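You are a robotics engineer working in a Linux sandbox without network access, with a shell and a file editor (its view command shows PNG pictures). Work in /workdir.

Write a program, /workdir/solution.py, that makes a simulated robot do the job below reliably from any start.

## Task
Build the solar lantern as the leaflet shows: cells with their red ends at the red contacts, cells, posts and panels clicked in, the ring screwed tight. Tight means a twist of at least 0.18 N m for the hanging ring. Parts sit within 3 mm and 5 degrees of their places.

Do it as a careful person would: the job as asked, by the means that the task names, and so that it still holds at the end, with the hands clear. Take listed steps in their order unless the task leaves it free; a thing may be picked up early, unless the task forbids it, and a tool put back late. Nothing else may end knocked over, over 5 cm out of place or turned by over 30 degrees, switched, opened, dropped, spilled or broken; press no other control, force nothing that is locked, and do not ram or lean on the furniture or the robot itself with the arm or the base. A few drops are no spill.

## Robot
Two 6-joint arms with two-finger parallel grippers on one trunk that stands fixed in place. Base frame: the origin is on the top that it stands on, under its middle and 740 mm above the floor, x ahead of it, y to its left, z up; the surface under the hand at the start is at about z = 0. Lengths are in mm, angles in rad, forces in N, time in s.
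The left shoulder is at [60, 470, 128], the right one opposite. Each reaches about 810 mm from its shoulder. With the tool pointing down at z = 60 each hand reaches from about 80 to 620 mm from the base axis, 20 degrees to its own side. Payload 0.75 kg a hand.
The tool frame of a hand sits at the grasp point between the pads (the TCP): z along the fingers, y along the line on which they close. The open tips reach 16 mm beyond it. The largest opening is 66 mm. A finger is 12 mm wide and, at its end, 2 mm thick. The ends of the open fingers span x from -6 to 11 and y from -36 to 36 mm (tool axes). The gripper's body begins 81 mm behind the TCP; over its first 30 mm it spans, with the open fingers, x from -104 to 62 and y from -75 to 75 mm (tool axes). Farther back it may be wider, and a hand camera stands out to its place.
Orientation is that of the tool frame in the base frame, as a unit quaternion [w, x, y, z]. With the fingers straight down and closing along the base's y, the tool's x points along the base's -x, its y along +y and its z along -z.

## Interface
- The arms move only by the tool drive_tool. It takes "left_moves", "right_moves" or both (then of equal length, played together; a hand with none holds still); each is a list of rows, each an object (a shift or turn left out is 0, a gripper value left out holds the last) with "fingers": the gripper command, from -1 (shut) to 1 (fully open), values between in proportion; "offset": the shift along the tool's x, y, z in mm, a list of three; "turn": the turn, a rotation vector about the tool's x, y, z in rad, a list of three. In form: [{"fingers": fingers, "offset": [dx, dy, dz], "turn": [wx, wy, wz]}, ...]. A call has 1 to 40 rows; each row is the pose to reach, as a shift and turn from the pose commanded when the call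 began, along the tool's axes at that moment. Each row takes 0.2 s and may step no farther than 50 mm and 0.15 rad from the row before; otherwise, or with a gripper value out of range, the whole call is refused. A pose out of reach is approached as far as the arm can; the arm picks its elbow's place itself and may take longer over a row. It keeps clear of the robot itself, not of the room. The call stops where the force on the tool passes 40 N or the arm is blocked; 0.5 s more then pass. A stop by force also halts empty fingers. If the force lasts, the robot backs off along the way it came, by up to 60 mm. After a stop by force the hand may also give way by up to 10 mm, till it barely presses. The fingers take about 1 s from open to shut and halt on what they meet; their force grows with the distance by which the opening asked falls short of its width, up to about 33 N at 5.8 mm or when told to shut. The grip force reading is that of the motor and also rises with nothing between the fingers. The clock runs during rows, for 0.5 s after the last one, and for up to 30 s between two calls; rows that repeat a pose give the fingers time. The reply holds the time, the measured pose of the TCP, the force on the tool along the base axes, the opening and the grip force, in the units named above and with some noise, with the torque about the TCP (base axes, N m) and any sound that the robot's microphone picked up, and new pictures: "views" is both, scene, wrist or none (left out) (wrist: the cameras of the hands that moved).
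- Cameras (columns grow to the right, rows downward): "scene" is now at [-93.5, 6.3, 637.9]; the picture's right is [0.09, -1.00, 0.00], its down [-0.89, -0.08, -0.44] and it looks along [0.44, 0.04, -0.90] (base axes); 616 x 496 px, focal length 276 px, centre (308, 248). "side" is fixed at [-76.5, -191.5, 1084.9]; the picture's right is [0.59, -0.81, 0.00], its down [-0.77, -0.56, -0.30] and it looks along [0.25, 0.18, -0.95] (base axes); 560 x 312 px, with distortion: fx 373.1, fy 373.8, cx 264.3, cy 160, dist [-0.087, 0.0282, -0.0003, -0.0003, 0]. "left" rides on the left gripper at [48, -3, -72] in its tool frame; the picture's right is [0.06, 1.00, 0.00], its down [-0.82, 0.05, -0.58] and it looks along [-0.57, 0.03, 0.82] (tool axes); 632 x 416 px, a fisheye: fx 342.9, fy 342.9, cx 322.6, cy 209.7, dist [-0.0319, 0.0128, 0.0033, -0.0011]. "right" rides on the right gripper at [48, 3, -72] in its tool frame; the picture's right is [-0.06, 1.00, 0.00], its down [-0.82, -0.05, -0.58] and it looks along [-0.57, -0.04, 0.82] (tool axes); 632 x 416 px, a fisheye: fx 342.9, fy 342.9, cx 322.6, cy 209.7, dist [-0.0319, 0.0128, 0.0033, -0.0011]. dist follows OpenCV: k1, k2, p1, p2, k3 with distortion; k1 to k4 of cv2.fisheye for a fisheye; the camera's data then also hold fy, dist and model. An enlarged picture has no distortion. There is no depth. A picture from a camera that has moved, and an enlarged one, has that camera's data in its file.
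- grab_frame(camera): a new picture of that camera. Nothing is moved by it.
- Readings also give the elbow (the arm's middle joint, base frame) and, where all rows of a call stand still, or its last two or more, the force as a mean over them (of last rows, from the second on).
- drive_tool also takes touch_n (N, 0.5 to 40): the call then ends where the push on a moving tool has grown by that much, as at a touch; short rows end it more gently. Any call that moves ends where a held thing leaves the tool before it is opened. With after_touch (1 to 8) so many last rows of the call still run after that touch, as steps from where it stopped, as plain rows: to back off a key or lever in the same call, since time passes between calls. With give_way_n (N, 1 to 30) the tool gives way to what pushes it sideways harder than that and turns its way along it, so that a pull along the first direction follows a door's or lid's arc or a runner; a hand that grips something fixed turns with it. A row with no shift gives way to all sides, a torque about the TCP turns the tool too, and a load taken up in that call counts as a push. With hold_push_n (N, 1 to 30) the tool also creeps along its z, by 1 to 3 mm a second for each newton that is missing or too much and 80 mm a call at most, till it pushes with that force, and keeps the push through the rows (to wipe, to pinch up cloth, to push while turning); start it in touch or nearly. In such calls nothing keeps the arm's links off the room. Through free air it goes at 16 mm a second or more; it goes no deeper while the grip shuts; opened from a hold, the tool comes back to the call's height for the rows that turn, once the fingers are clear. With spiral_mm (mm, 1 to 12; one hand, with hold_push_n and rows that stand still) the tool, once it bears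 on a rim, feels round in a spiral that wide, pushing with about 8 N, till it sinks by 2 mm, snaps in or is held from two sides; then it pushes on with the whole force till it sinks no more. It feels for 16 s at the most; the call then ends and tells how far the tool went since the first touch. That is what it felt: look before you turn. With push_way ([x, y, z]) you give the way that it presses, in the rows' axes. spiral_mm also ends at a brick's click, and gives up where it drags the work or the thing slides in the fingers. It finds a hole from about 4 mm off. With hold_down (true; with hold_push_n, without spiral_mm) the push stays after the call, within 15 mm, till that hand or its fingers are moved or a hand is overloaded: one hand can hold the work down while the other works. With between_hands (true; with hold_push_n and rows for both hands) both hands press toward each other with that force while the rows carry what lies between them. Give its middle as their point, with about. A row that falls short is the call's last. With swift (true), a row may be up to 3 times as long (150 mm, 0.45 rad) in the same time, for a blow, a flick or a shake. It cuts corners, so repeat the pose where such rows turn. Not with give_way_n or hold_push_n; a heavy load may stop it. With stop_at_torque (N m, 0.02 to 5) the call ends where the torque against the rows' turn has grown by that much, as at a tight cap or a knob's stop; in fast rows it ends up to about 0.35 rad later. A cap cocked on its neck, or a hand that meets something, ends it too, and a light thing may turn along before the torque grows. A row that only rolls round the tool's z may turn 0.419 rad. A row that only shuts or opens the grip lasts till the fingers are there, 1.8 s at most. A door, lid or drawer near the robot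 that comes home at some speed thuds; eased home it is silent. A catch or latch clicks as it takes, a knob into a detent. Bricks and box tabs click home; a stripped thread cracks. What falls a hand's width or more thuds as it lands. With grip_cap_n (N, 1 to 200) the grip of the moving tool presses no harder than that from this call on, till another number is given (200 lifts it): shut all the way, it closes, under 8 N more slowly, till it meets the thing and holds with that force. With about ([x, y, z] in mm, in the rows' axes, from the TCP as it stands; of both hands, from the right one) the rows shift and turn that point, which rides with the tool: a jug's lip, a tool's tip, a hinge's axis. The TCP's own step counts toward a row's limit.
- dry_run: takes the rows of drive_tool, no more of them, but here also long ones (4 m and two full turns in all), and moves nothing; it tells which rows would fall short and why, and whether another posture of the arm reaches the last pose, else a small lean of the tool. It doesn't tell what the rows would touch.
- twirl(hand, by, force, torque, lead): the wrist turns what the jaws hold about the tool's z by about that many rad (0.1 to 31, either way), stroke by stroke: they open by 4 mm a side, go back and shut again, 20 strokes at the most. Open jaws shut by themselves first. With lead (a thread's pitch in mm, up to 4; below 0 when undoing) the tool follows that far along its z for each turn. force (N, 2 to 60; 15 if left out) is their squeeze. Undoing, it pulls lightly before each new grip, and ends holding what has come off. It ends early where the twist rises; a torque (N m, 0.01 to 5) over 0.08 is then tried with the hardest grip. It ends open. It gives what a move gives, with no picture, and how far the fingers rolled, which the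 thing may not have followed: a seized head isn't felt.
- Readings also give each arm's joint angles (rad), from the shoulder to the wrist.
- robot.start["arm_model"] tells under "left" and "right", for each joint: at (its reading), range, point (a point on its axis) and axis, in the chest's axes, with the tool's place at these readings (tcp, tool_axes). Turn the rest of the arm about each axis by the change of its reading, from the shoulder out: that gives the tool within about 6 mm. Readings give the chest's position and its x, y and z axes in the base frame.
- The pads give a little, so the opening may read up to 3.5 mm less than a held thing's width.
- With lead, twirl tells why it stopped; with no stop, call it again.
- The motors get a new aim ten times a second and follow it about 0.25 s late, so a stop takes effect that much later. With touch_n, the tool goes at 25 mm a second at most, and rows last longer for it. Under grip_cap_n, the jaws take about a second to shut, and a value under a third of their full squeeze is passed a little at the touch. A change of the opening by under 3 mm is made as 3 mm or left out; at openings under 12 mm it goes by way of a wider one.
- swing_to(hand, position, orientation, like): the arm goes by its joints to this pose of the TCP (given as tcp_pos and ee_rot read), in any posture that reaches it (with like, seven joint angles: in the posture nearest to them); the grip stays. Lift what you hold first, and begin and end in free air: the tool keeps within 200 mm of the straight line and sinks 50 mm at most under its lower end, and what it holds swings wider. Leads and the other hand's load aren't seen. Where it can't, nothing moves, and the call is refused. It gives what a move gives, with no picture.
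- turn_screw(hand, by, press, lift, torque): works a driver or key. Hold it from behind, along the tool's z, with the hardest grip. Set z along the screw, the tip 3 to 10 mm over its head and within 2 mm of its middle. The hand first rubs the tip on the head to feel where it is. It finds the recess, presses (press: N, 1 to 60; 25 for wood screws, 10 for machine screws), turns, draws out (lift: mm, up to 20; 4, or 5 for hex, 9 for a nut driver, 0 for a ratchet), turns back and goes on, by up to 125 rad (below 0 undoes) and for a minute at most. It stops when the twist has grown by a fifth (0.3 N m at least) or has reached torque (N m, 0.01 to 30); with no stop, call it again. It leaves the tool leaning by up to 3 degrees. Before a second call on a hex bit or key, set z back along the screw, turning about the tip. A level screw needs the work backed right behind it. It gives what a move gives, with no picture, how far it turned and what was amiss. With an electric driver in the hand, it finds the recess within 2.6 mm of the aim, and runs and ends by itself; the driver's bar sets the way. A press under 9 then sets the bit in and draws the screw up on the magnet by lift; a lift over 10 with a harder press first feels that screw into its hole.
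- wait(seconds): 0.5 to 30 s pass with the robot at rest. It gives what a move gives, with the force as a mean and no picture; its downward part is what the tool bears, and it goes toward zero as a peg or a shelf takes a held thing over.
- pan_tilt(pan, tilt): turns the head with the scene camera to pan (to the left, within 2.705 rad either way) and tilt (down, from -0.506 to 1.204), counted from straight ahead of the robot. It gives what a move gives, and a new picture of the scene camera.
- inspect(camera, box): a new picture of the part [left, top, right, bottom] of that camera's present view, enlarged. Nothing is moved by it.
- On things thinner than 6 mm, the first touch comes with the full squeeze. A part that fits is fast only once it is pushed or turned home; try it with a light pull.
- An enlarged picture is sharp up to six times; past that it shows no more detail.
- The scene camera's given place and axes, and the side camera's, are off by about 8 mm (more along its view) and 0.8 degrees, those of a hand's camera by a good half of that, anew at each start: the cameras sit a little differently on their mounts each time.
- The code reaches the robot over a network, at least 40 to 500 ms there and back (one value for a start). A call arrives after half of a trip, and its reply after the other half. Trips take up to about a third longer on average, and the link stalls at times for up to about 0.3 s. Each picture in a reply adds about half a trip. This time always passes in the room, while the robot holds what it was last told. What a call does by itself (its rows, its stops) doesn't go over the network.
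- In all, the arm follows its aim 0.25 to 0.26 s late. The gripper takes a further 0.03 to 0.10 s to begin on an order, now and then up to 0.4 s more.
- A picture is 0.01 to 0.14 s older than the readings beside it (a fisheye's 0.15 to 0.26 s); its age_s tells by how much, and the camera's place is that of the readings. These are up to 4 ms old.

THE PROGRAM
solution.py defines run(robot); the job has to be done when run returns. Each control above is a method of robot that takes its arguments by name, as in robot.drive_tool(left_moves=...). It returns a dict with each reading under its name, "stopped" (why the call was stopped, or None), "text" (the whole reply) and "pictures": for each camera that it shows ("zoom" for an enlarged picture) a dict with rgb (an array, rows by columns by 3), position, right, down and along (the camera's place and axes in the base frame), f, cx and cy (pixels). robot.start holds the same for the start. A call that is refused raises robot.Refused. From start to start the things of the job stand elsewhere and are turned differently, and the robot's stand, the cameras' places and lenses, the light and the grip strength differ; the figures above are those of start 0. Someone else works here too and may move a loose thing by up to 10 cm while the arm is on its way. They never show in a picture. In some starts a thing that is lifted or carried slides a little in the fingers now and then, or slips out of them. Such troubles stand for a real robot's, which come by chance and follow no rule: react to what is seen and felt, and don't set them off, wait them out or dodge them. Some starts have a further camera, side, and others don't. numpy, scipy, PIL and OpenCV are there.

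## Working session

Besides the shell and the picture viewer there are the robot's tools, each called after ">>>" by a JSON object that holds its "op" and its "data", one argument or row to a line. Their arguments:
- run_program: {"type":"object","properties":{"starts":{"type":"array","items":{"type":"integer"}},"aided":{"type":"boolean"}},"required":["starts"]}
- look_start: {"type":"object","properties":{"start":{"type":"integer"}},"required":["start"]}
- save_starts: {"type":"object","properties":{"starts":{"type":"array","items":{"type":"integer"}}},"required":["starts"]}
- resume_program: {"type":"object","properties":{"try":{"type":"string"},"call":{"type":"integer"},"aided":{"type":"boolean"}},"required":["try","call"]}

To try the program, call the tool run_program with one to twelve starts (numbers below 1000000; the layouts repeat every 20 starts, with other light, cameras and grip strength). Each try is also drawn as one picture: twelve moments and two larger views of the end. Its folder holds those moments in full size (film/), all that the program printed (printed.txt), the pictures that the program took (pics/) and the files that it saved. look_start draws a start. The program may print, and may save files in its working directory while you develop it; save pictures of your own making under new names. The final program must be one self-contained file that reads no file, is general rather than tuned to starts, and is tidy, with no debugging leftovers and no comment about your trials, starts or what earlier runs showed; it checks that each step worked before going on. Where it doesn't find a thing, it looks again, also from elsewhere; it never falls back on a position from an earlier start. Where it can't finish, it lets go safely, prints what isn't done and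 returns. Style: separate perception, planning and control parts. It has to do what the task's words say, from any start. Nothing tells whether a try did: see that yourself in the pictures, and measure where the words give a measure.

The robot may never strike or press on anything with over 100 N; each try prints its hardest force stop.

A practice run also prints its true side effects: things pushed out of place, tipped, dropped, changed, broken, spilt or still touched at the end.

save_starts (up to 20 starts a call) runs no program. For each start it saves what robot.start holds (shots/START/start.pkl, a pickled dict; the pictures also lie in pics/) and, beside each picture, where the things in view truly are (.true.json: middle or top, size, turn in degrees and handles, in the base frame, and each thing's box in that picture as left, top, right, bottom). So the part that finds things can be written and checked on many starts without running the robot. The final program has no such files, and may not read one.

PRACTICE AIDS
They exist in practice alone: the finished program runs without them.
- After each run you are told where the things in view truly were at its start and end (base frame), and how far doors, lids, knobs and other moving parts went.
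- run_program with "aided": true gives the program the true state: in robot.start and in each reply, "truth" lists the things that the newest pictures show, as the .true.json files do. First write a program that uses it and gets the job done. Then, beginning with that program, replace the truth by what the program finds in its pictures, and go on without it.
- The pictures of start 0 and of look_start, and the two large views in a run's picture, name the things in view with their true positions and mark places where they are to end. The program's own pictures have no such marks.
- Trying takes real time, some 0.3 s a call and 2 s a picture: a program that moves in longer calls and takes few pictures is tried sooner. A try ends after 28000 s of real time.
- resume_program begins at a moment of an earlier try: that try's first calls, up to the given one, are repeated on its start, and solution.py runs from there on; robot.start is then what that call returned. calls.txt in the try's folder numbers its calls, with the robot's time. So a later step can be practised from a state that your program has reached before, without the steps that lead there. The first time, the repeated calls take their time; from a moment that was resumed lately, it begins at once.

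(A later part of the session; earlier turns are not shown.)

```bash
cd /workdir && diff -ru src_bak_059 src | head -500
```

```text
diff -ru src_bak_059/b_kit.py src/b_kit.py
--- src_bak_059/b_kit.py	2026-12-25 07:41:24.653376148 +0000
+++ src/b_kit.py	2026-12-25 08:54:59.401838409 +0000
@@ -92,6 +92,16 @@
     return Shape([block(both(60), both(50), (5.5, 10.6), "yellow"), drum(13, (10.6, 23), "yellow"), spot(3.7, 23, "ochre")])
 
 
+def ribbed_roof_shape():
+    """The roof with the ribs on its underside, which show only when it lies upside down."""
+    def flaring(s, half):
+        return (s * (half - 5), s * (half - 2.5)), (s * (half - 7.5), s * (half - 5))
+
+    ribs = [taper((tip, both(47), 0), (root, both(47), 5.5), "yellow") for tip, root in (flaring(s, 60) for s in SIDES)]
+    ribs += [taper((both(57), tip, 0), (both(57), root, 5.5), "yellow") for tip, root in (flaring(s, 50) for s in SIDES)]
+    return Shape(roof_shape().solids + ribs + [drum(3.7, (5.45, 5.5), "ochre", corners=20, rims=(True, False))])
+
+
 def seal_shape():
     return Shape([drum(11, (0, 8), "red"), spot(3.7, 8, "hole")])
 
@@ -171,6 +181,12 @@
     return [Pose([0, 0, height], R) @ Pose([0, 0, -middle]) for R in turns]
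 
 
+def propped(shape, angles):
+    """Poses of a flat part that stands on one of its edges and leans on something."""
+    turns = [about(s * angle) for angle in angles for about in (rot_x, rot_y) for s in SIDES]
+    return [Pose([0, 0, -(shape.vertices @ R[2]).min()], R) for R in turns]
+
+
 @dataclass(eq=False)
 class Kind:
     name: str
@@ -188,6 +204,8 @@
     proud: float = 2.5  # height over its seat at which it may stop when lowered
     spare: list = field(default_factory=list)   # grips for where the usual ones won't do
     falls: list = field(default_factory=list)   # its poses when it has toppled
+    props: list = field(default_factory=list)   # its poses when it has come to lean on something, or to lie upside down
+    underside: Shape = None     # its shape as it shows upside down
     sideways: list = field(default_factory=list)    # grips from above for when it has toppled
     match: float = 0.42     # how well a picture has to match it for it to count as found
     swing: float = 1.0      # how prone it is to swing between the fingers
@@ -205,7 +223,7 @@
             [rot_x(a) for a in (0, -4, 4)], 14, [BASE], click=34, proud=7, stand=9,
             spare=leaning(0, -4, (0, 20), (0, 180)) + leaning(16, -4, [0], (0, 180)) + leaning(24, -4, (0, 12), (0, 180)))
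 DECK = Kind("deck", deck_shape(), "white", 180, 8, 26, [grip(-2, 19.5, yaw, 29) for yaw in range(0, 360, 30)],
-            turns(180), ROD_TOP - 27, [BASE])
+            turns(180), ROD_TOP - 27, [BASE], props=propped(deck_shape(), [25]))
 COLUMN = Kind("LED column", column_shape(), "gold", 45, 8, 25, leaning(0, 36, (0, 12)), turns(45), ROD_TOP - 51, [BASE, DECK],
               hover=15, spare=leaning(-4, 26, (40, 50), (0, 15, 30)), falls=lying(12, 28, [rot_y(90)]),
               sideways=leaning(-5, 23, (90, 70), (0, 15, 30)))
@@ -221,7 +239,8 @@
                    [grip(x, 60, 0, tilt) for x, tilt in ((0, 0), (8, 12), (14, -8))], **PANE)
 PANES = (WIDE_PANE, NARROW_PANE)
 ROOF = Kind("roof", roof_shape(), "yellow", 180, 8, 26, leaning(0, 14, (0, 12), range(0, 180, 30)), turns(180),
-            ROD_TOP - 118.2, [BASE, DECK, POST])
+            ROD_TOP - 118.2, [BASE, DECK, POST], underside=ribbed_roof_shape(),
+            props=propped(roof_shape(), (28, 55)) + [Pose([0, 0, 23], rot_x(180))])
 SEAL = Kind("seal", seal_shape(), "red", 0, 8, 22, leaning(0, 2, (0, 15)), turns(30), ROD_TOP - 141.2, [BASE, ROOF], swing=0.05)
 RING = Kind("ring", ring_shape(), "black", 180, 8, 8, [grip(2, 24)], turns(180), ROD_TOP - 153.2, [BASE, ROOF, SEAL],
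             proud=3.8, spare=leaning(0, 34, (15, 22)) + [flat(s * 14.9, 0) @ side for s in SIDES for side in leaning(-2, 26, [45], [90])],
diff -ru src_bak_059/d_find.py src/d_find.py
--- src_bak_059/d_find.py	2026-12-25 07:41:24.653187968 +0000
+++ src/d_find.py	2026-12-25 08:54:59.402084849 +0000
@@ -116,13 +116,21 @@
 
 class Part(Body):
     def __init__(self, kind, pose):
-        super().__init__(kind.shape, pose)
+        super().__init__(kind.underside if kind.underside and pose.lean > 150 else kind.shape, pose)
         self.kind = kind
 
     @property
     def toppled(self):
         return bool(self.pose.lean > 45)
 
+    @property
+    def leaning(self):
+        return bool(12 < self.pose.lean < 150 and self.kind.props)
+
+    @property
+    def upturned(self):
+        return self.shape is self.kind.underside
+
 
 def likeness(tones, wanted):
     """From 0 to 1, how like the wanted tones these are."""
@@ -285,7 +293,7 @@
 
     for effort in (4, 10):
         tried = [entry for kind in dict.fromkeys(missing)
-                 for rest in [flat(0, 0, kind.rest)] + [fall.raised(TRAY_TOP / 2) for fall in kind.falls if astray]
+                 for rest in [flat(0, 0, kind.rest)] + [fall.raised(TRAY_TOP / 2) for fall in kind.falls + kind.props if astray]
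                  for entry in candidates(views, kind, rest, others + found, doubt, astray, effort + 2 * missing.count(kind))]
         for match, part in sorted(tried, key=lambda entry: -entry[0]):
             if match > part.kind.match and part.kind in missing and new(part):
diff -ru src_bak_059/e_kin.py src/e_kin.py
--- src_bak_059/e_kin.py	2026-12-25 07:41:24.653331758 +0000
+++ src/e_kin.py	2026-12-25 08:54:59.403135509 +0000
@@ -162,6 +162,7 @@
 WORK_PLACE = np.array([205.0, 25.0, BASE.rest])
 BETWEEN_JAWS = np.array([1, 0, 1, 0, 1, 0])     # the ways in which a held part can slide and swing
 SLACK = 2.5     # how far the jaws open to let go
+SLANT, EDGE_OPENING = 38, 19    # the tool's slope and its opening, as it reaches round the edge of a plate that lies flat
 SIDESTEPS = [np.zeros(3)] + [rot_z(a) @ [r, 0, 0] for r in (25, 55, 110) for a in (180, 135, -135, 0, 90, -90, 45, -45)]
 
 
@@ -279,8 +280,12 @@
 
 
 def way_out(hand, part):
-    """The tool's poses that lift a part. One that lies under the rim of the arm's foot is tipped up and drawn out first."""
+    """The tool's poses that lift a part.
+
+    One that leans on something is drawn away from it; one that lies under the rim of the arm's foot is tipped up and drawn out."""
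     tool, skin = hand.tool.pose, part.pose(part.shape.skin)
+    if part.leaning:
+        return [tool.shifted(20 * part.pose.R[:, 2]).raised(5)]
     reach = np.linalg.norm(skin[:, :2] - hand.foot[:2], axis=1)
     if reach.min() > FOOT_RIM or skin[:, 2].max() > 35:
         return [tool.raised(25)]
@@ -419,6 +424,41 @@
     return None
 
 
+@dataclass
+class Flip:
+    """A grip on the edge of a plate that lies upside down. The fingers slant down to it, and tip it up as they rise."""
+    hand: Hand
+    level: Pose     # the tool in the part's frame, once the plate is tipped up
+    slanted: Pose   # and before
+    length: float   # from that edge to the other
+
+    def poses(self, part, roll):
+        """The tool's poses with the edge down and tipped up, rolled by some degrees."""
+        low, slant = part.pose @ self.slanted @ flat(0, 0, 0, roll), np.radians(SLANT)
+        inward = unit(low.R[:, 2] * [1, 1, 0])
+        return low, low.shifted(self.length * (1 - np.cos(slant)) * inward).raised(self.length * np.sin(slant) - 10)
+
+
+def plan_flip(hands, room, part):
+    """The easiest way to turn an upturned plate over where it lies, or None."""
+    flips = []
+    for hand, yaw, roll in itertools.product(hands, range(0, 360, 90), (90, -90)):
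+        half = (part.shape.vertices @ rot_z(yaw))[:, 0].max()
+        edge = flat(0, 0, 0, yaw) @ Pose([2.5 - half, 0, 5.3])
+        grips = [edge @ Pose(R=rot_y(90 - slant) @ rot_z(roll)) @ Pose([0, 0, 9] - FINGERTIP) for slant in (0, SLANT)]
+        flip = Flip(hand, *grips, 2 * half)
+        ways = [flip.poses(part, turn) for turn in (0, 180)]
+        eases = [ease(hand, room, [(low, EDGE_OPENING), (backed(low, 45), 40), (high.raised(20), EDGE_OPENING)], 1.0) for low, high in ways]
+        if min(eases) >= 0 and untried(hand, ways[0][0]):
+            flips.append((sum(eases), flip))
+    for _, flip in sorted(flips, key=lambda entry: -entry[0]):
+        (low, high), (_, over) = flip.poses(part, 0), flip.poses(part, 180)
+        laden = flip.hand.imagined(high.raised(20), EDGE_OPENING, part, flip.level)
+        if plan_route(flip.hand, room, backed(low, 45)) and plan_route(laden, room, over.raised(20)):
+            return flip
+    return None
+
+
 def plan_rest(hand, room, spots):
     """A place on one of the spots where the part in the hand can be set down, or None."""
     kind = hand.load.kind
diff -ru src_bak_059/f_arm.py src/f_arm.py
--- src_bak_059/f_arm.py	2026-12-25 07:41:24.653086258 +0000
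+++ src/f_arm.py	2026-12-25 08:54:59.402941059 +0000
@@ -99,7 +99,7 @@
             stopped, load = reply["stopped"] or ("at the end of its reach" * ("out of reach" in reply["text"])), self.hand.load
             if stopped:
                 self.aim, self.in_step = self.hand.q, False
-            if load and ("left the tool" in stopped or self.hand.width < max(load.kind.width - 5.5, 0.5)):
+            if load and ("left the tool" in stopped or self.hand.width < max(0 if load.upturned else load.kind.width - 5.5, 0.5)):
                 self.hand.drop()
                 raise Setback(f"the {load.kind.name} slipped out of the fingers")
             if stopped:
diff -ru src_bak_059/g_bench.py src/g_bench.py
--- src_bak_059/g_bench.py	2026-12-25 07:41:24.653266428 +0000
+++ src/g_bench.py	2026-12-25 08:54:59.403408909 +0000
@@ -330,10 +330,12 @@
         if not self.peer_at(hand, part.centre):
             return
         self.locate(hand, part, 10)
-        if part.toppled:
+        if part.leaning or part.toppled and not part.upturned:
+            # From afar, it is hard to tell one end from the other, or the length from the breadth.
             view, middle = self.look(hand, corners_of([part]), 25), Pose(part.centre)
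             others = [body for body in self.everything() if body is not part]
-            same, turned = (Part(part.kind, middle @ flat(0, 0, 0, yaw) @ middle.inv() @ part.pose) for yaw in (0, 180))
+            rival = part.pose @ flat(0, 0, 0, 90) if part.leaning else middle @ flat(0, 0, 0, 180) @ middle.inv() @ part.pose
+            same, turned = Part(part.kind, part.pose), Part(part.kind, rival)
             if confirm(view, turned, others, 2, 2) > confirm(view, same, others, 2, 2):
                 part.local = turned.local
 
diff -ru src_bak_059/h_job.py src/h_job.py
--- src_bak_059/h_job.py	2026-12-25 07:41:24.653112428 +0000
+++ src/h_job.py	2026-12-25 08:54:59.403333289 +0000
@@ -160,8 +160,11 @@
                 break
             self.take(part, detour)
             self.carry(detour.hand, detour.put)
+        flip = part.upturned and plan_flip(bench.hands, Room(bench.surroundings(part)), part)
+        if flip:
+            self.turn_over(part, flip)
         bench.lose(part)
-        if self.setbacks and kind not in PANES and not bench.on_lantern(part):
+        if self.setbacks and not flip and kind not in PANES and not bench.on_lantern(part):
             self.drag(part)
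         bench.forget_failures()
         raise Setback(f"there is no way to take the {kind.name} to its seat")
@@ -380,6 +383,30 @@
                 self.press_home(hand, FINGERTIP, part.kind.click)
             bench.arms[hand].slide(hand.tool.pose.raised(25))
 
+    def turn_over(self, part, flip):
+        """Take an upturned plate by its edge, tip it up, roll it over, and let it down again."""
+        bench, hand = self.bench, flip.hand
+        arm = bench.arms[hand]
+        bench.make_way(hand)
+        with noting(hand, part.pose @ flip.slanted):
+            arm.travel(bench.room(hand), backed(part.pose @ flip.slanted, 45))
+            arm.jaws(40)
+            bench.locate(hand, part)
+            (low, high), (down, over) = flip.poses(part, 0), flip.poses(part, 180)
+            arm.jaws(EDGE_OPENING)
+            arm.slide(backed(low, 20))
+            arm.settle(low, FINGERTIP)
+            if not 6 < arm.jaws(0) < EDGE_OPENING - 3:
+                raise Setback(f"the grip missed the {part.kind.name}'s edge")
+        hand.hold(part, flip.level)
+        arm.slide(high.raised(20), free=False, via=[high])
+        arm.travel(bench.room(hand), over.raised(20))
+        arm.slide(over.raised(-10), free=False)
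+        arm.jaws(EDGE_OPENING)
+        hand.drop()
+        arm.slide(down.raised(2), 6.0, free=False)
+        arm.slide(backed(down.raised(2), 40))
+
     def drag(self, part):
         """Draw a part that lies in a tight corner into the open, with the shut fingertips on it or in its hollow."""
         bench = self.bench
```

```bash
cd /workdir && cat src/d_find.py | sed -n 110,302p; cat t_up.py
```

```text
        self.values = (result.x * scale)[:30]
        return np.linalg.norm(rest[:6 * len(self.sightings)].reshape(-1, 6), axis=1) / np.sqrt(6)


# ---------------------------------------------------------------- perception: finding things


class Part(Body):
    def __init__(self, kind, pose):
        super().__init__(kind.underside if kind.underside and pose.lean > 150 else kind.shape, pose)
        self.kind = kind

    @property
    def toppled(self):
        return bool(self.pose.lean > 45)

    @property
    def leaning(self):
        return bool(12 < self.pose.lean < 150 and self.kind.props)

    @property
    def upturned(self):
        return self.shape is self.kind.underside


def likeness(tones, wanted):
    """From 0 to 1, how like the wanted tones these are."""
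    chroma = 0.13 + 0.3 * np.linalg.norm(wanted[..., 1:], axis=-1)
    miss = tones - wanted
    brightness = np.where(miss[..., 0] < 0, 0.42, 0.3)     # shadows darken
    return np.exp(-0.5 * ((miss[..., 0] / brightness) ** 2 + (miss[..., 1:] ** 2).sum(-1) / chroma ** 2))


def filling(view, body, others):
    """How well the colours inside a body's outline match its paints."""
    pixels = view.project(body.pose(body.shape.vertices))
    low, high = np.maximum(pixels.min(0), 0), np.minimum(pixels.max(0), [view.width - 1, view.height - 1])
    if (high - low).min() < 3:
        return 0.0
    grid = np.stack(np.meshgrid(*np.linspace(low, high, 36).T), -1).reshape(-1, 2)
    eye, rays = view.camera.pose.p, view.rays(grid)
    depth, wanted, spreads, met = cast([body] + [b for b in others if b is not body], eye, rays)
    shown = (met == 0) & (eye[2] + depth * rays[:, 2] > body.shape.rack)
    if shown.sum() < 10:
        return 0.0
    seen, wanted = tone(view.colours(grid[shown])[:, 0]), wanted[shown]
    even = np.abs(seen[:, 0] - wanted[:, 0] - np.median(seen[:, 0] - wanted[:, 0])) < 0.15 * spreads[shown]
    return float(likeness(seen, wanted).mean() * (0.4 + 0.6 * even.mean()))


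def in_workspace(points):
    return (points[..., 0] > -60) & (points[..., 0] < 620) & (np.abs(points[..., 1]) < 480)


def yaw_variants(body, angles):
    """Twists that turn a body about the vertical."""
    return [(body, np.r_[0, 0, 0, body.pose.R[2] * np.radians(a)]) for a in angles if a]


def redness(view, part, pose):
    """How red the picture is where the part's red pieces would be."""
    pieces = [solid.vertices.mean(0) for solid in part.shape.solids if solid.paint in ("red", "rust")]
    return tone(view.colours(view.project(pose(pieces)))[:, 0])[:, 1].mean()


def patches(view, kind, others, astray):
    """The pixels that have a kind's colour and show no known body, and by how much what lies there is raised.

    A part that has gone astray may also lie on one of the broad ones."""
    grid = np.stack(np.meshgrid(np.arange(0, view.width, 4), np.arange(0, view.height, 4)), -1).reshape(-1, 2)
    key = tone(0.85 * np.array(PAINTS[kind.key][:3]))
    grid = grid[(likeness(tone(view.colours(grid)[:, 0]), key) > 0.3) & in_workspace(view.on_level(grid, TRAY_TOP))]
    eye, rays = view.camera.pose.p, view.rays(grid)
    depth, expected, _, met = cast(others, eye, rays)
    broad = np.array([astray and isinstance(body, Part) and body.kind in (BASE, DECK, ROOF) for body in others] + [False])
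    free = (met < 0) | (broad[met] & (likeness(expected, key) < 0.25))
    return grid[free], np.where(met < 0, 0, eye[2] + np.minimum(depth, 1e4) * rays[:, 2] - TRAY_TOP)[free]


def sweep(view, kind, rest, others, astray):
    """Slide a kind's outline, turned every way, over each patch of a view that may show it.

    Returns (score, pose) of the likeliest places."""
    middle = rest(kind.shape.centre * [1, 1, 0] + [0, 0, np.median(kind.shape.skin[:, 2])])
    grid, raised = patches(view, kind, others, astray)
    cells, members, counts = np.unique(grid // (4 * SLIDE), axis=0, return_inverse=True, return_counts=True)
    period = np.clip(kind.period if rest.lean < 1 else 180, 1, 180)
    step = np.clip(900 / np.ptp(rest(kind.shape.vertices), axis=0)[:2].max(), 6, 23)
    found = []
    for cell in np.flatnonzero(counts > 3):
        anchor, lift = (cells[cell] + 0.5) * 4 * SLIDE, np.median(raised[members.ravel() == cell])
        for yaw in np.linspace(-period / 2, period / 2, int(period / step) + 1, endpoint=False):
            def lying_at(pixel):
                return Pose(view.on_level(pixel, middle[2] + lift)[0] - rot_z(yaw) @ middle, rot_z(yaw)) @ rest

            trial = Body(kind.shape, lying_at(anchor))
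            for score, shift in Fit({trial: spread()}, others if lift else []).shifts(view, [trial], 2 * SLIDE, 3)[1]:
                if np.abs(grid - (anchor + shift)).max(1).min() < 14:
                    found.append((score, lying_at(anchor + shift)))
    return found


def confirm(view, part, others, doubt=0.7, lean=0.3):
    """Fit a part that lies within some millimetres of where it is placed; returns how well it matches."""
    def refined(play):
        return Fit({part: standing(part, 10, doubt, 15, lean)}, others).refine([(view, [part])], play)

    refined(6.0)
    if part.kind.period > 180:
        part.local = max([part.local, part.local @ flat(0, 0, 0, 180)], key=lambda pose: redness(view, part, pose))
    share, count = refined(2.0).support()
    return share * min(1.0, count / 15) * np.sqrt(filling(view, part, others))


def standing(part, across, height, yaw, lean=0.3):
    """How far a part that rests on something level may be from where it is believed to be."""
    level = spread(across, height, lean, yaw * (part.kind.period > 0)).reshape(2, 3)
    return np.sqrt(level ** 2 @ part.pose.R ** 2).ravel() + np.radians([0, 0, 0, part.kind.wobble, 0, 0])


def facing(views, body):
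    """The view that shows a body nearest to its middle."""
    return min(views, key=lambda view: np.linalg.norm(view.project(body.centre) - [view.width / 2, view.height / 2]))


def overlap(a, b):
    return min(one.shape.clearance(one.pose.inv()(two.pose(two.shape.skin))).min() for one, two in ((a, b), (b, a))) < 2


def mistakable(body, part):
    """Whether a body could be taken for a part, at least when it is half hidden."""
    return isinstance(body, Part) and (body.kind is part.kind or {body.kind, part.kind} <= set(PANES))


def in_line(view, part, others):
    """Whether a view shows a known part of this sort just where it shows this one."""
    eye = view.camera.pose.p
    sights = [unit(body.centre - eye) for body in others if mistakable(body, part)]
    return any(np.linalg.norm(np.cross(sight, part.centre - eye)) < 6 for sight in sights)


def exposure(view, part, others):
    """From 0 to 1, whether a view shows enough of a part to know it by. The panes differ in width alone and have to show whole."""
    points, eye = part.pose(part.shape.skin), view.camera.pose.p
    unhidden = cast(others, eye, unit(points - eye))[0] > np.linalg.norm(points - eye, axis=1)
    shown = view.inside(view.project(points)) & (unhidden | (points[:, 2] < part.shape.rack))
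    return float(np.interp(shown.mean(), (0.8, 0.97) if part.kind in PANES else (0.25, 0.65), (0, 1)))


def recognise(view, part, others, doubt, lean):
    """Fit a part that is supposed to lie somewhere. Returns how well the view shows that it is this very part."""
    match = confirm(view, part, others, doubt, lean) * exposure(view, part, others) * (not in_line(view, part, others))
    if part.kind is NARROW_PANE and match > part.kind.match:
        # Its outline also fits on either end of a wide pane.
        overhang = WIDE_PANE.shape.vertices[:, 0].max() - NARROW_PANE.shape.vertices[:, 0].max()
        rivals = [Part(WIDE_PANE, part.pose @ flat(side * overhang, 0, 0)) for side in SIDES]
        return match * all(recognise(view, rival, others, doubt, lean) < match - 0.02 for rival in rivals)
    return match


def candidates(views, kind, rest, others, doubt, astray, count):
    """The likeliest places of a kind of part that rests in a certain way, as (match, part)."""
    places = [(score, Part(kind, pose), view) for view in views for score, pose in sweep(view, kind, rest, others, astray)]
    places = [(score * filling(view, part, others) * exposure(view, part, others), part, view)
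              for score, part, view in sorted(places, key=lambda entry: -entry[0])[:200]]
    tried = []
    for promise, part, view in sorted(places, key=lambda entry: -entry[0]):
        new = all(np.linalg.norm(part.centre - other.centre) > (20 if match > 0.55 else 4) for match, other in tried)
        if new and promise > 0 and len(tried) < count:
            tried.append((recognise(view, part, others, doubt, 5 if astray else 0.3), part))
    return tried


def find_parts(views, kinds, others, doubt=0.7, astray=False):
    """Look for one part for each entry of kinds; returns those that were found.

    Parts that have gone astray may have toppled, or lie askew."""
    found, missing = [], list(kinds)
    leaflets = [body for body in others if body.shape is LEAFLET.shape]

    def new(part):
        twins = [body for body in others if mistakable(body, part) and np.linalg.norm(body.centre - part.centre) < 20]
        return not any(overlap(part, other) for other in found + leaflets + twins)

    for effort in (4, 10):
        tried = [entry for kind in dict.fromkeys(missing)
                 for rest in [flat(0, 0, kind.rest)] + [fall.raised(TRAY_TOP / 2) for fall in kind.falls + kind.props if astray]
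                 for entry in candidates(views, kind, rest, others + found, doubt, astray, effort + 2 * missing.count(kind))]
        for match, part in sorted(tried, key=lambda entry: -entry[0]):
            if match > part.kind.match and part.kind in missing and new(part):
                missing.remove(part.kind)
                found.append(part)
    return found
exec(open('/workdir/off.py').read()); LOG=lambda *a:None
for run,c in (('060_start145',[649,650,651,653]),('061_start145',[649,650,651,653]),('064_start145',[652,653,654,656])):
    job=state(run,'13r1'); b=job.bench
    j0=state('057_start145',0)
    for h,h0 in zip(b.hands,j0.bench.hands): h.update(h0.q,h0.width)
    b.parts=[p for p in b.parts if p.kind is not ROOF]
    d=glob.glob(f'/workdir/runs/{run}*')[0]
    F=sorted((f for f in glob.glob(f'{d}/pics/*.png') if not os.path.basename(f).startswith('000_')),key=lambda f:int(os.path.basename(f).split('_')[0]))
    views=[]
    for k in (6,7,8,10):
        f=F[k-1]; j=json.load(open(f[:-3]+'json')); j.setdefault('f',j.get('fx')); views.append(View(dict(j,rgb=np.array(Image.open(f).convert('RGB'))*b.scene.gain),b.scene.body))
    others=b.everything(); print(run,[os.path.basename(F[k-1]) for k in (6,7,8,10)])
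    for rest in [flat(0,0,8),Pose([0,0,27],rot_x(180))]+[p.raised(4) for p in ROOF.props]:
        t=time.time(); r=candidates(views,ROOF,rest,others,0.7,True,6)
        print(round(rest.lean),np.round(rest.R[:,2],1),f'{time.time()-t:.1f}s',[(round(float(m),2),ps(p.pose)) for m,p in sorted(r,key=lambda e:-e[0])[:2]],flush=True)
```

```bash
cd /workdir && cat src/g_bench.py
```

```text
# ---------------------------------------------------------------- the bench: what stands where

HEAD_POSES = [(0, 1.15), (0.15, 1.05), (-0.15, 1.2)]
# Camera's side (from the direction of reach), tilt and distance of the looks that calibrate an arm.
CALIBRATION_LOOKS = [(180, 0, 300), (140, 25, 280), (90, 15, 250), (50, -20, 260), (-20, -45, 240), (-70, -15, 250),
                     (-110, 20, 250), (-170, 30, 250)]
SCENE_PLAY = spread(0.7, 1, 0.02, 0.03)     # how far the scene camera may disagree with a hand's
SURE = 0.45     # the share of an outline that a picture has to bear out


def in_grip(kind, slide=1.5, yaw=1.5):
    """How far a part may lie between the fingers from where it is believed to lie."""
    return np.r_[slide, 0.4, slide, np.radians([1.0, 1.8 * slide * kind.swing, yaw])]


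class Bench:
    """The robot's knowledge of the work top, and the looks that keep it true."""

    def __init__(self, robot):
        self.link = Link(robot)
        self.hands = self.link.hands
        self.arms = {hand: Arm(self.link, hand) for hand in self.hands}
        self.eyes = {hand: Camera(self.link, hand.side, hand.camera) for hand in self.hands}
        self.fixtures = [Body(foot_shape(), Pose(hand.foot)) for hand in self.hands] + [Body(mast_shape())]
        self.scene = self.calibration = self.base = None
        self.parts, self.trays, self.ready = [], [], False
        self.snags = []     # where the fingers have met something unseen
        self.lost = {}      # for a kind of part, where one was last believed to be

    def everything(self):
        return self.fixtures + self.parts + [body for hand in self.hands for body in hand.bodies]

    def lantern(self, kinds=None):
        return [part for part in self.parts if self.base in part.chain() and (kinds is None or part.kind in kinds)]

    def loose(self, kind=None):
        return [part for part in self.parts if part.parent is None and part is not self.base and kind in (None, part.kind)]

    def seated(self, kind, seat):
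        """The part that sits in a seat, or None."""
        return next((part for part in self.lantern([kind]) if np.linalg.norm((part.local.p - seat.p)[:2]) < 1), None)

    def on_lantern(self, part):
        return (np.abs(self.base.pose.inv()(part.centre)[:2]) < BASE.shape.vertices[:, :2].max(0)).all()

    def missing(self):
        """The kinds of the parts that are yet to be found."""
        missing = [kind for kind, _ in STEPS]
        for part in self.parts:
            if part.kind in missing:
                missing.remove(part.kind)
        return missing

    def surroundings(self, part):
        """All that stands on the work top, but for one part and what it bears. The trays are in the way only of low grips."""
        return [body for body in self.fixtures + self.parts + self.snags + self.trays * part.toppled if part not in body.chain()]

    def forget_failures(self):
        self.snags = []
        for hand in self.hands:
            hand.failures = []

    def spots(self, part):
        return bare_spots(part, self.surroundings(part) + self.trays)

    def room(self, hand):
        return Room([body for body in self.everything() if hand.tool not in body.chain()])

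    def park(self, hand):
        place = hand.foot * [0, 0.9, 0] + [340, 0, 240]
        if np.linalg.norm(hand.tool.pose.p - place) > 40:
            self.arms[hand].travel(self.room(hand), Pose(place, hand_down(hand.azimuth(place) + 180)))

    def make_way(self, hand):
        for other in self.hands:
            if other is not hand:
                self.park(other)

    def look(self, hand, points=None, margin=12):
        """A picture by a hand's camera, once the arm has come to rest."""
        self.link.call("wait", seconds=0.5)
        return self.eyes[hand].view(points, margin)

    def tiles(self):
        """Enlarged pictures by the scene camera that cover the work top."""
        return [self.scene.view(np.vstack([oblong((-40, 340), (y - 170, y + 170), z) for z in (0, 100)]), 0)
                for y in (-250, 0, 250)]

    def prepare(self, attempt):
        """Calibrate the cameras and the arms on the larger parts, and find the rest."""
        self.make_way(None)
        pan, tilt = HEAD_POSES[attempt % len(HEAD_POSES)]
        picture = self.link.call("pan_tilt", pan=pan, tilt=tilt)["pictures"]["scene"]
        self.scene = Camera(self.link, "scene", Body(local=camera_pose(picture)))
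        self.calibration = Calibration(self.hands, self.scene.body)
        self.parts, self.fixtures = [], self.fixtures[:3]
        self.scene.balance([200, 0, 0], self.everything())
        self.parts = find_parts(self.tiles(), [BASE, DECK, ROOF], self.everything(), doubt=12)
        self.base = next((part for part in self.parts if part.kind is BASE), None)
        if not self.base:
            raise Setback("the base is not in sight")
        for part in self.parts:
            self.calibration.add(None, self.scene.view(corners_of([part])), part, self.everything())
        self.calibration.solve()
        leaflet = find_parts([self.scene.view()], [LEAFLET], self.everything(), doubt=4)
        if not leaflet and attempt < len(HEAD_POSES):
            raise Setback("the leaflet is not in sight")
        self.fixtures += leaflet
        for hand in self.hands:
            self.calibrate(hand, attempt)
        tiles = self.tiles()
        for part in self.parts:
            if not self.still_there(tiles, part):
                raise Setback(f"the {part.kind.name} moved while the arms were calibrated")
        self.parts += find_parts(tiles, self.missing(), self.everything())
        sides = [[part for part in self.loose() if part.pose.p[1] * side > 0] for side in SIDES]
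        self.trays = [tray_under(parts) for parts in sides if parts]
        self.ready = True

    def calibrate(self, hand, attempt):
        Fit({hand.camera: spread(4, 4, 0.3, 0.3)}, hand.bodies).acquire(self.look(hand), hand.fingers, 40, play=3)
        self.calibration.add_fingers(hand)
        sure = max(SURE, 0.64 - 0.04 * attempt)
        for look in np.roll(CALIBRATION_LOOKS, -attempt, axis=0):
            self.take_bearing(hand, self.base, sure, *look)
        for part in self.loose():
            if abs(part.pose.p[1] - hand.foot[1]) < 350:
                self.take_bearing(hand, part, sure, -150, -10, 220)
        self.park(hand)
        misses = [miss for s, miss in zip(self.calibration.sightings, self.calibration.solve()) if s.hand is hand]
        if len(misses) < 5 or np.median(misses) > 3:
            raise Setback(f"the {hand.side} arm's sightings don't agree")

    def take_bearing(self, hand, landmark, sure, yaw, tilt, distance):
        """Add a hand's look at a landmark to the calibration, if the hand can get there."""
        point = landmark.pose([0, 0, 45])
        route = plan_route(hand, self.room(hand), gaze(hand, point, hand.azimuth(point) + yaw, tilt, distance))
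        if not route or not self.arms[hand].attempt(route):
            return
        known = sum(s.hand is hand for s in self.calibration.sightings)
        if known == 0:
            self.eyes[hand].balance(point, self.everything())
        placed = landmark.local
        if known < 3:
            Fit({hand.tool: spread(25, 25, 4, 4)}, self.everything()).acquire(self.look(hand), [landmark], 110, tries=5)
            landmark.place(hand.pose_at(hand.q) @ hand.tool.pose.inv() @ landmark.pose)
            hand.update(hand.q, hand.width)
        view = self.look(hand, corners_of([landmark]), 20)
        fit = Fit({landmark: spread(4, 4, 0.7, 1)}, self.everything()).refine([(view, [landmark])], 4.0)
        seen = fit.support()[0] > sure
        if seen:
            self.calibration.add(hand, view, landmark, self.everything())
        landmark.local = placed
        if seen and self.calibration.solve().max() > 6:
            # A single earlier sighting is no more to be trusted than the new one, and must not bar all that follow.
            self.calibration.sightings.pop(-2 if known == 1 else -1)
            self.calibration.solve()

    def track(self, views, bodies, frame, near, far, reach, variants=()):
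        """Fit a frame near where it is believed to be, or up to reach mm off if that suits the pictures clearly better.

        Returns how well the first picture bears it out."""
        searches = [(near, ())] + [(far, (view, bodies, reach * view.scale(bodies[0]), variants, 2)) for view in views]
        searches.append((near, (views[0], bodies, 6 * views[0].scale(bodies[0]), (), 2, 1.2)))
        best, share, found = -1.0, 0.0, frame.local
        for deviations, search in searches:
            fit = Fit({frame: deviations, self.scene.body: SCENE_PLAY}, self.everything())
            if search:
                fit.acquire(*search)
            fit.refine([(view, bodies) for view in views], 1.0 if search else 1.7 * near[:3].max())
            merit, support = sum(fit.merit(view) for view in views), fit.support(view=views[0])[0]
            if merit > best + 0.06 and not (search and fit.strain() > (8 if support > 0.9 > 2 * share else 3.5)):
                best, share, found = merit, support, frame.local
            fit.restore(fit.priors)
            if share > 0.93:
                break
        frame.local = found
        return share

    def watch(self, hand, part, margin):
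        """Pictures of a part by a hand's camera and by the scene camera."""
        return [self.look(hand, corners_of([part]), margin), self.scene.view(corners_of([part]), 15)]

    def locate(self, hand, part, lean=3):
        """Fit a part that the hand is about to take, and that may lean by some degrees. Returns how far off it was."""
        believed = part.local
        near, far = standing(part, 2.4, 0.4, 4), standing(part, 12, *((0.8, 12) if part.kind in PANES else (3 + lean, 12, lean)))
        if self.track(self.watch(hand, part, 35), [part], part, near, far, 20) < 0.55:
            part.local = believed
            if part in self.loose():
                self.lose(part)
            raise Setback(f"the {part.kind.name} is not where it was seen")
        return gap(believed, part.local)[0]

    def check_grip(self, hand):
        """Fit the part in a hand."""
        believed, kind = hand.pinch.local, hand.load.kind
        swings = [(hand.pinch, np.radians([0, 0, 0, 0, angle * kind.swing, 0])) for angle in (-14, -7, 7, 14)]
        if self.track(self.watch(hand, hand.load, 30), [hand.load], hand.pinch, in_grip(kind), in_grip(kind, 5, 3), 10, swings) < 0.35:
            hand.pinch.local = believed
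            raise Setback(f"the {kind.name} is not seen in the fingers")

    def show_pane(self, hand):
        """Hold a pane's face up to the scene camera, and fit it within its plane, as measured from the fingers."""
        believed, pane = hand.pinch.local, hand.load
        route = plan_show(hand, self.room(hand), self.scene.body.pose.p)
        if not route:
            return
        self.arms[hand].go(route)
        self.link.call("wait", seconds=0.5)
        view = self.scene.view(corners_of([pane]), 45)
        Fit({hand.tool: spread(2.5, 2.5, 0.3, 0.3)}, self.everything()).refine([(view, hand.fingers)], 3.0)
        near, far = (in_grip(pane.kind, slide) * (BETWEEN_JAWS + 0.01) for slide in (1.5, 8))
        swings = [(hand.pinch, np.radians([0, 0, 0, 0, angle, 0])) for angle in range(-35, 36, 5) if angle]
        if self.track([view], [pane], hand.pinch, near, far, 25, swings) < SURE:
            hand.pinch.local = believed
        hand.update(hand.q, hand.width)

    def check_pane(self, hand):
        """Fit the pane in a hand by that hand's camera: first across its plane, then within it."""
        believed, pane = hand.pinch.local, hand.load
        view = self.look(hand, corners_of([pane]), 45)

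        def across(play):
            return Fit({hand.pinch: in_grip(pane.kind) * (1.01 - BETWEEN_JAWS)}, self.everything()).refine([(view, [pane])], play)

        across(2.5)
        match_ends(view, pane, hand.pinch)
        if across(1.0).support()[0] < SURE and self.in_scene(pane) < 0.6:
            hand.pinch.local = believed
            raise Setback(f"the {pane.kind.name} is not seen in the fingers")

    def in_scene(self, part):
        """How well the scene camera bears out a part's place."""
        fit = Fit({self.scene.body: SCENE_PLAY}, self.everything()).refine([(self.scene.view(corners_of([part]), 15), [part])], 2.0)
        share = fit.support()[0]
        fit.restore(fit.priors)
        return share

    def sight(self, hand, play, grip_too=False):
        """Fit the lantern under the part that a hand holds, by that hand's camera and the scene camera.

        Returns by how much that changes the place of the part over the lantern."""
        marks, before = self.lantern(hand.load.kind.marks), self.base.pose.inv() @ hand.load.pose
        bodies = marks + [hand.load]
        points = corners_of(bodies)
        near = points[np.linalg.norm(points - hand.load.pose.p, axis=1) < 70]
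        sights = [(self.look(hand, near, 25), bodies if grip_too else marks), (self.scene.view(points), bodies)]
        self.fit_lantern(sights, play, {hand.pinch: in_grip(hand.load.kind) / 2} if grip_too else {})
        return gap(before, self.base.pose.inv() @ hand.load.pose)[0]

    def fit_lantern(self, sights, play, free):
        """Fit the lantern, along with other free frames."""
        self.base.local, mount = flat(*self.base.pose.p[:2], BASE.rest, self.base.pose.yaw), self.scene.body.local
        frames = {self.base: spread(play, 0.5, 0.15, play / 2), self.scene.body: SCENE_PLAY, **free}
        fit = Fit(frames, self.everything())
        for reach in (play, play + 3):
            if fit.refine(sights, reach).support(self.lantern())[0] >= SURE:
                self.scene.body.local = mount
                return
            fit.restore(fit.priors)
        raise Setback("the lantern is not where it was seen")

    def follow_lantern(self):
        """Fit the lantern by the scene camera, if it has crept by no more than a few millimetres."""
        bodies = self.lantern()
        with contextlib.suppress(Setback):
            self.fit_lantern([(self.scene.view(corners_of(bodies), 20), bodies)], 4.0, {})

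    def find_lantern(self):
        """Fit the lantern by the scene camera, though it may have been shifted or turned."""
        bodies, believed = self.lantern(), self.base.local
        turned = yaw_variants(self.base, range(-40, 41, 10))
        for reach in (115, 230):
            view = self.scene.view(corners_of(bodies), 0.45 * reach)
            if self.track([view], bodies, self.base, spread(2.4, 0.5, 0.15, 2), spread(0.6 * reach, 0.5, 0.15, 25), reach, turned) >= SURE:
                return
            self.base.local = believed
        raise Setback("the lantern is not in sight")

    def still_there(self, tiles, part):
        placed = part.local
        there = confirm(facing(tiles, part), part, self.everything()) > 0.35 and gap(placed, part.local)[0] < 5
        part.local = placed
        return there

    def lose(self, part):
        self.parts.remove(part)
        self.lost[part.kind] = part.centre * [1, 1, 0]

    def survey(self, kind, seat):
        """Find the loose parts that have gone astray, looking first in the seat that is to be filled next."""
        views = self.tiles()
        for part in [part for part in self.loose() if not self.still_there(views, part)]:
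            self.lose(part)
        self.check_seat(kind, seat)
        views += [self.scene.view(self.lost[lost] + circle(110, 0)) for lost in set(self.missing()) & set(self.lost)]
        self.parts += find_parts(views, self.missing(), self.everything(), astray=True)

    def check_seat(self, kind, seat):
        """A part that is missing may have dropped into its seat, or nearly so."""
        if kind not in self.missing() or self.seated(kind, seat):
            return
        place = self.base.pose @ seat
        view = self.scene.view(place(kind.shape.vertices), 20)
        trials = [Part(kind, place @ flat(0, 0, 0, yaw)) for yaw in range(0, max(kind.period, 1), 10)]
        match, part = max(((confirm(view, part, self.everything(), 2), part) for part in trials), key=lambda entry: entry[0])
        if match > 0.55 and np.linalg.norm(part.pose.p - place.p) < 8:
            self.parts.append(part)
            turn = (place.inv() @ part.pose).yaw
            if kind is RING or abs(wrap(turn, max(kind.period, 1))) < 3:
                part.parent, part.local = self.base, seat @ flat(0, 0, 0, turn * (kind is RING))

    def peer_at(self, hand, point):
        """Bring a hand's camera over a point. Returns whether it got there."""
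        self.make_way(hand)
        self.arms[hand].jaws(WIDEST)
        poses = (gaze(hand, point, hand.azimuth(point) + yaw, tilt, 250) for yaw, tilt in ((180, 0), (180, 25), (90, 0), (-90, 0)))
        route = next(filter(None, (plan_route(hand, self.room(hand), pose) for pose in poses)), None)
        return bool(route) and self.arms[hand].attempt(route)

    def nearest_hand(self, point):
        return min(self.hands, key=lambda hand: np.linalg.norm(hand.foot - point))

    def examine(self, part):
        """Take a close look at how a stray part lies."""
        hand = self.nearest_hand(part.centre)
        if not self.peer_at(hand, part.centre):
            return
        self.locate(hand, part, 10)
        if part.leaning or part.toppled and not part.upturned:
            # From afar, it is hard to tell one end from the other, or the length from the breadth.
            view, middle = self.look(hand, corners_of([part]), 25), Pose(part.centre)
            others = [body for body in self.everything() if body is not part]
            rival = part.pose @ flat(0, 0, 0, 90) if part.leaning else middle @ flat(0, 0, 0, 180) @ middle.inv() @ part.pose
            same, turned = Part(part.kind, part.pose), Part(part.kind, rival)
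            if confirm(view, turned, others, 2, 2) > confirm(view, same, others, 2, 2):
                part.local = turned.local

    def search(self, kind):
        """Look over the work top with the hands' cameras till a loose part of this kind is found."""
        points = [np.array([x, y, 0]) for x in (80, 230) for y in (-330, -190, -60, 60, 190, 330)]
        last = self.lost.get(kind, points[0])
        for point in sorted(points + [last], key=lambda point: np.linalg.norm(point - last)):
            hand = self.nearest_hand(point)
            if self.peer_at(hand, point):
                self.parts += find_parts([self.look(hand)], self.missing(), self.everything(), astray=True)
            if self.loose(kind):
                return
        raise Setback(f"no {kind.name} is to be found")
```

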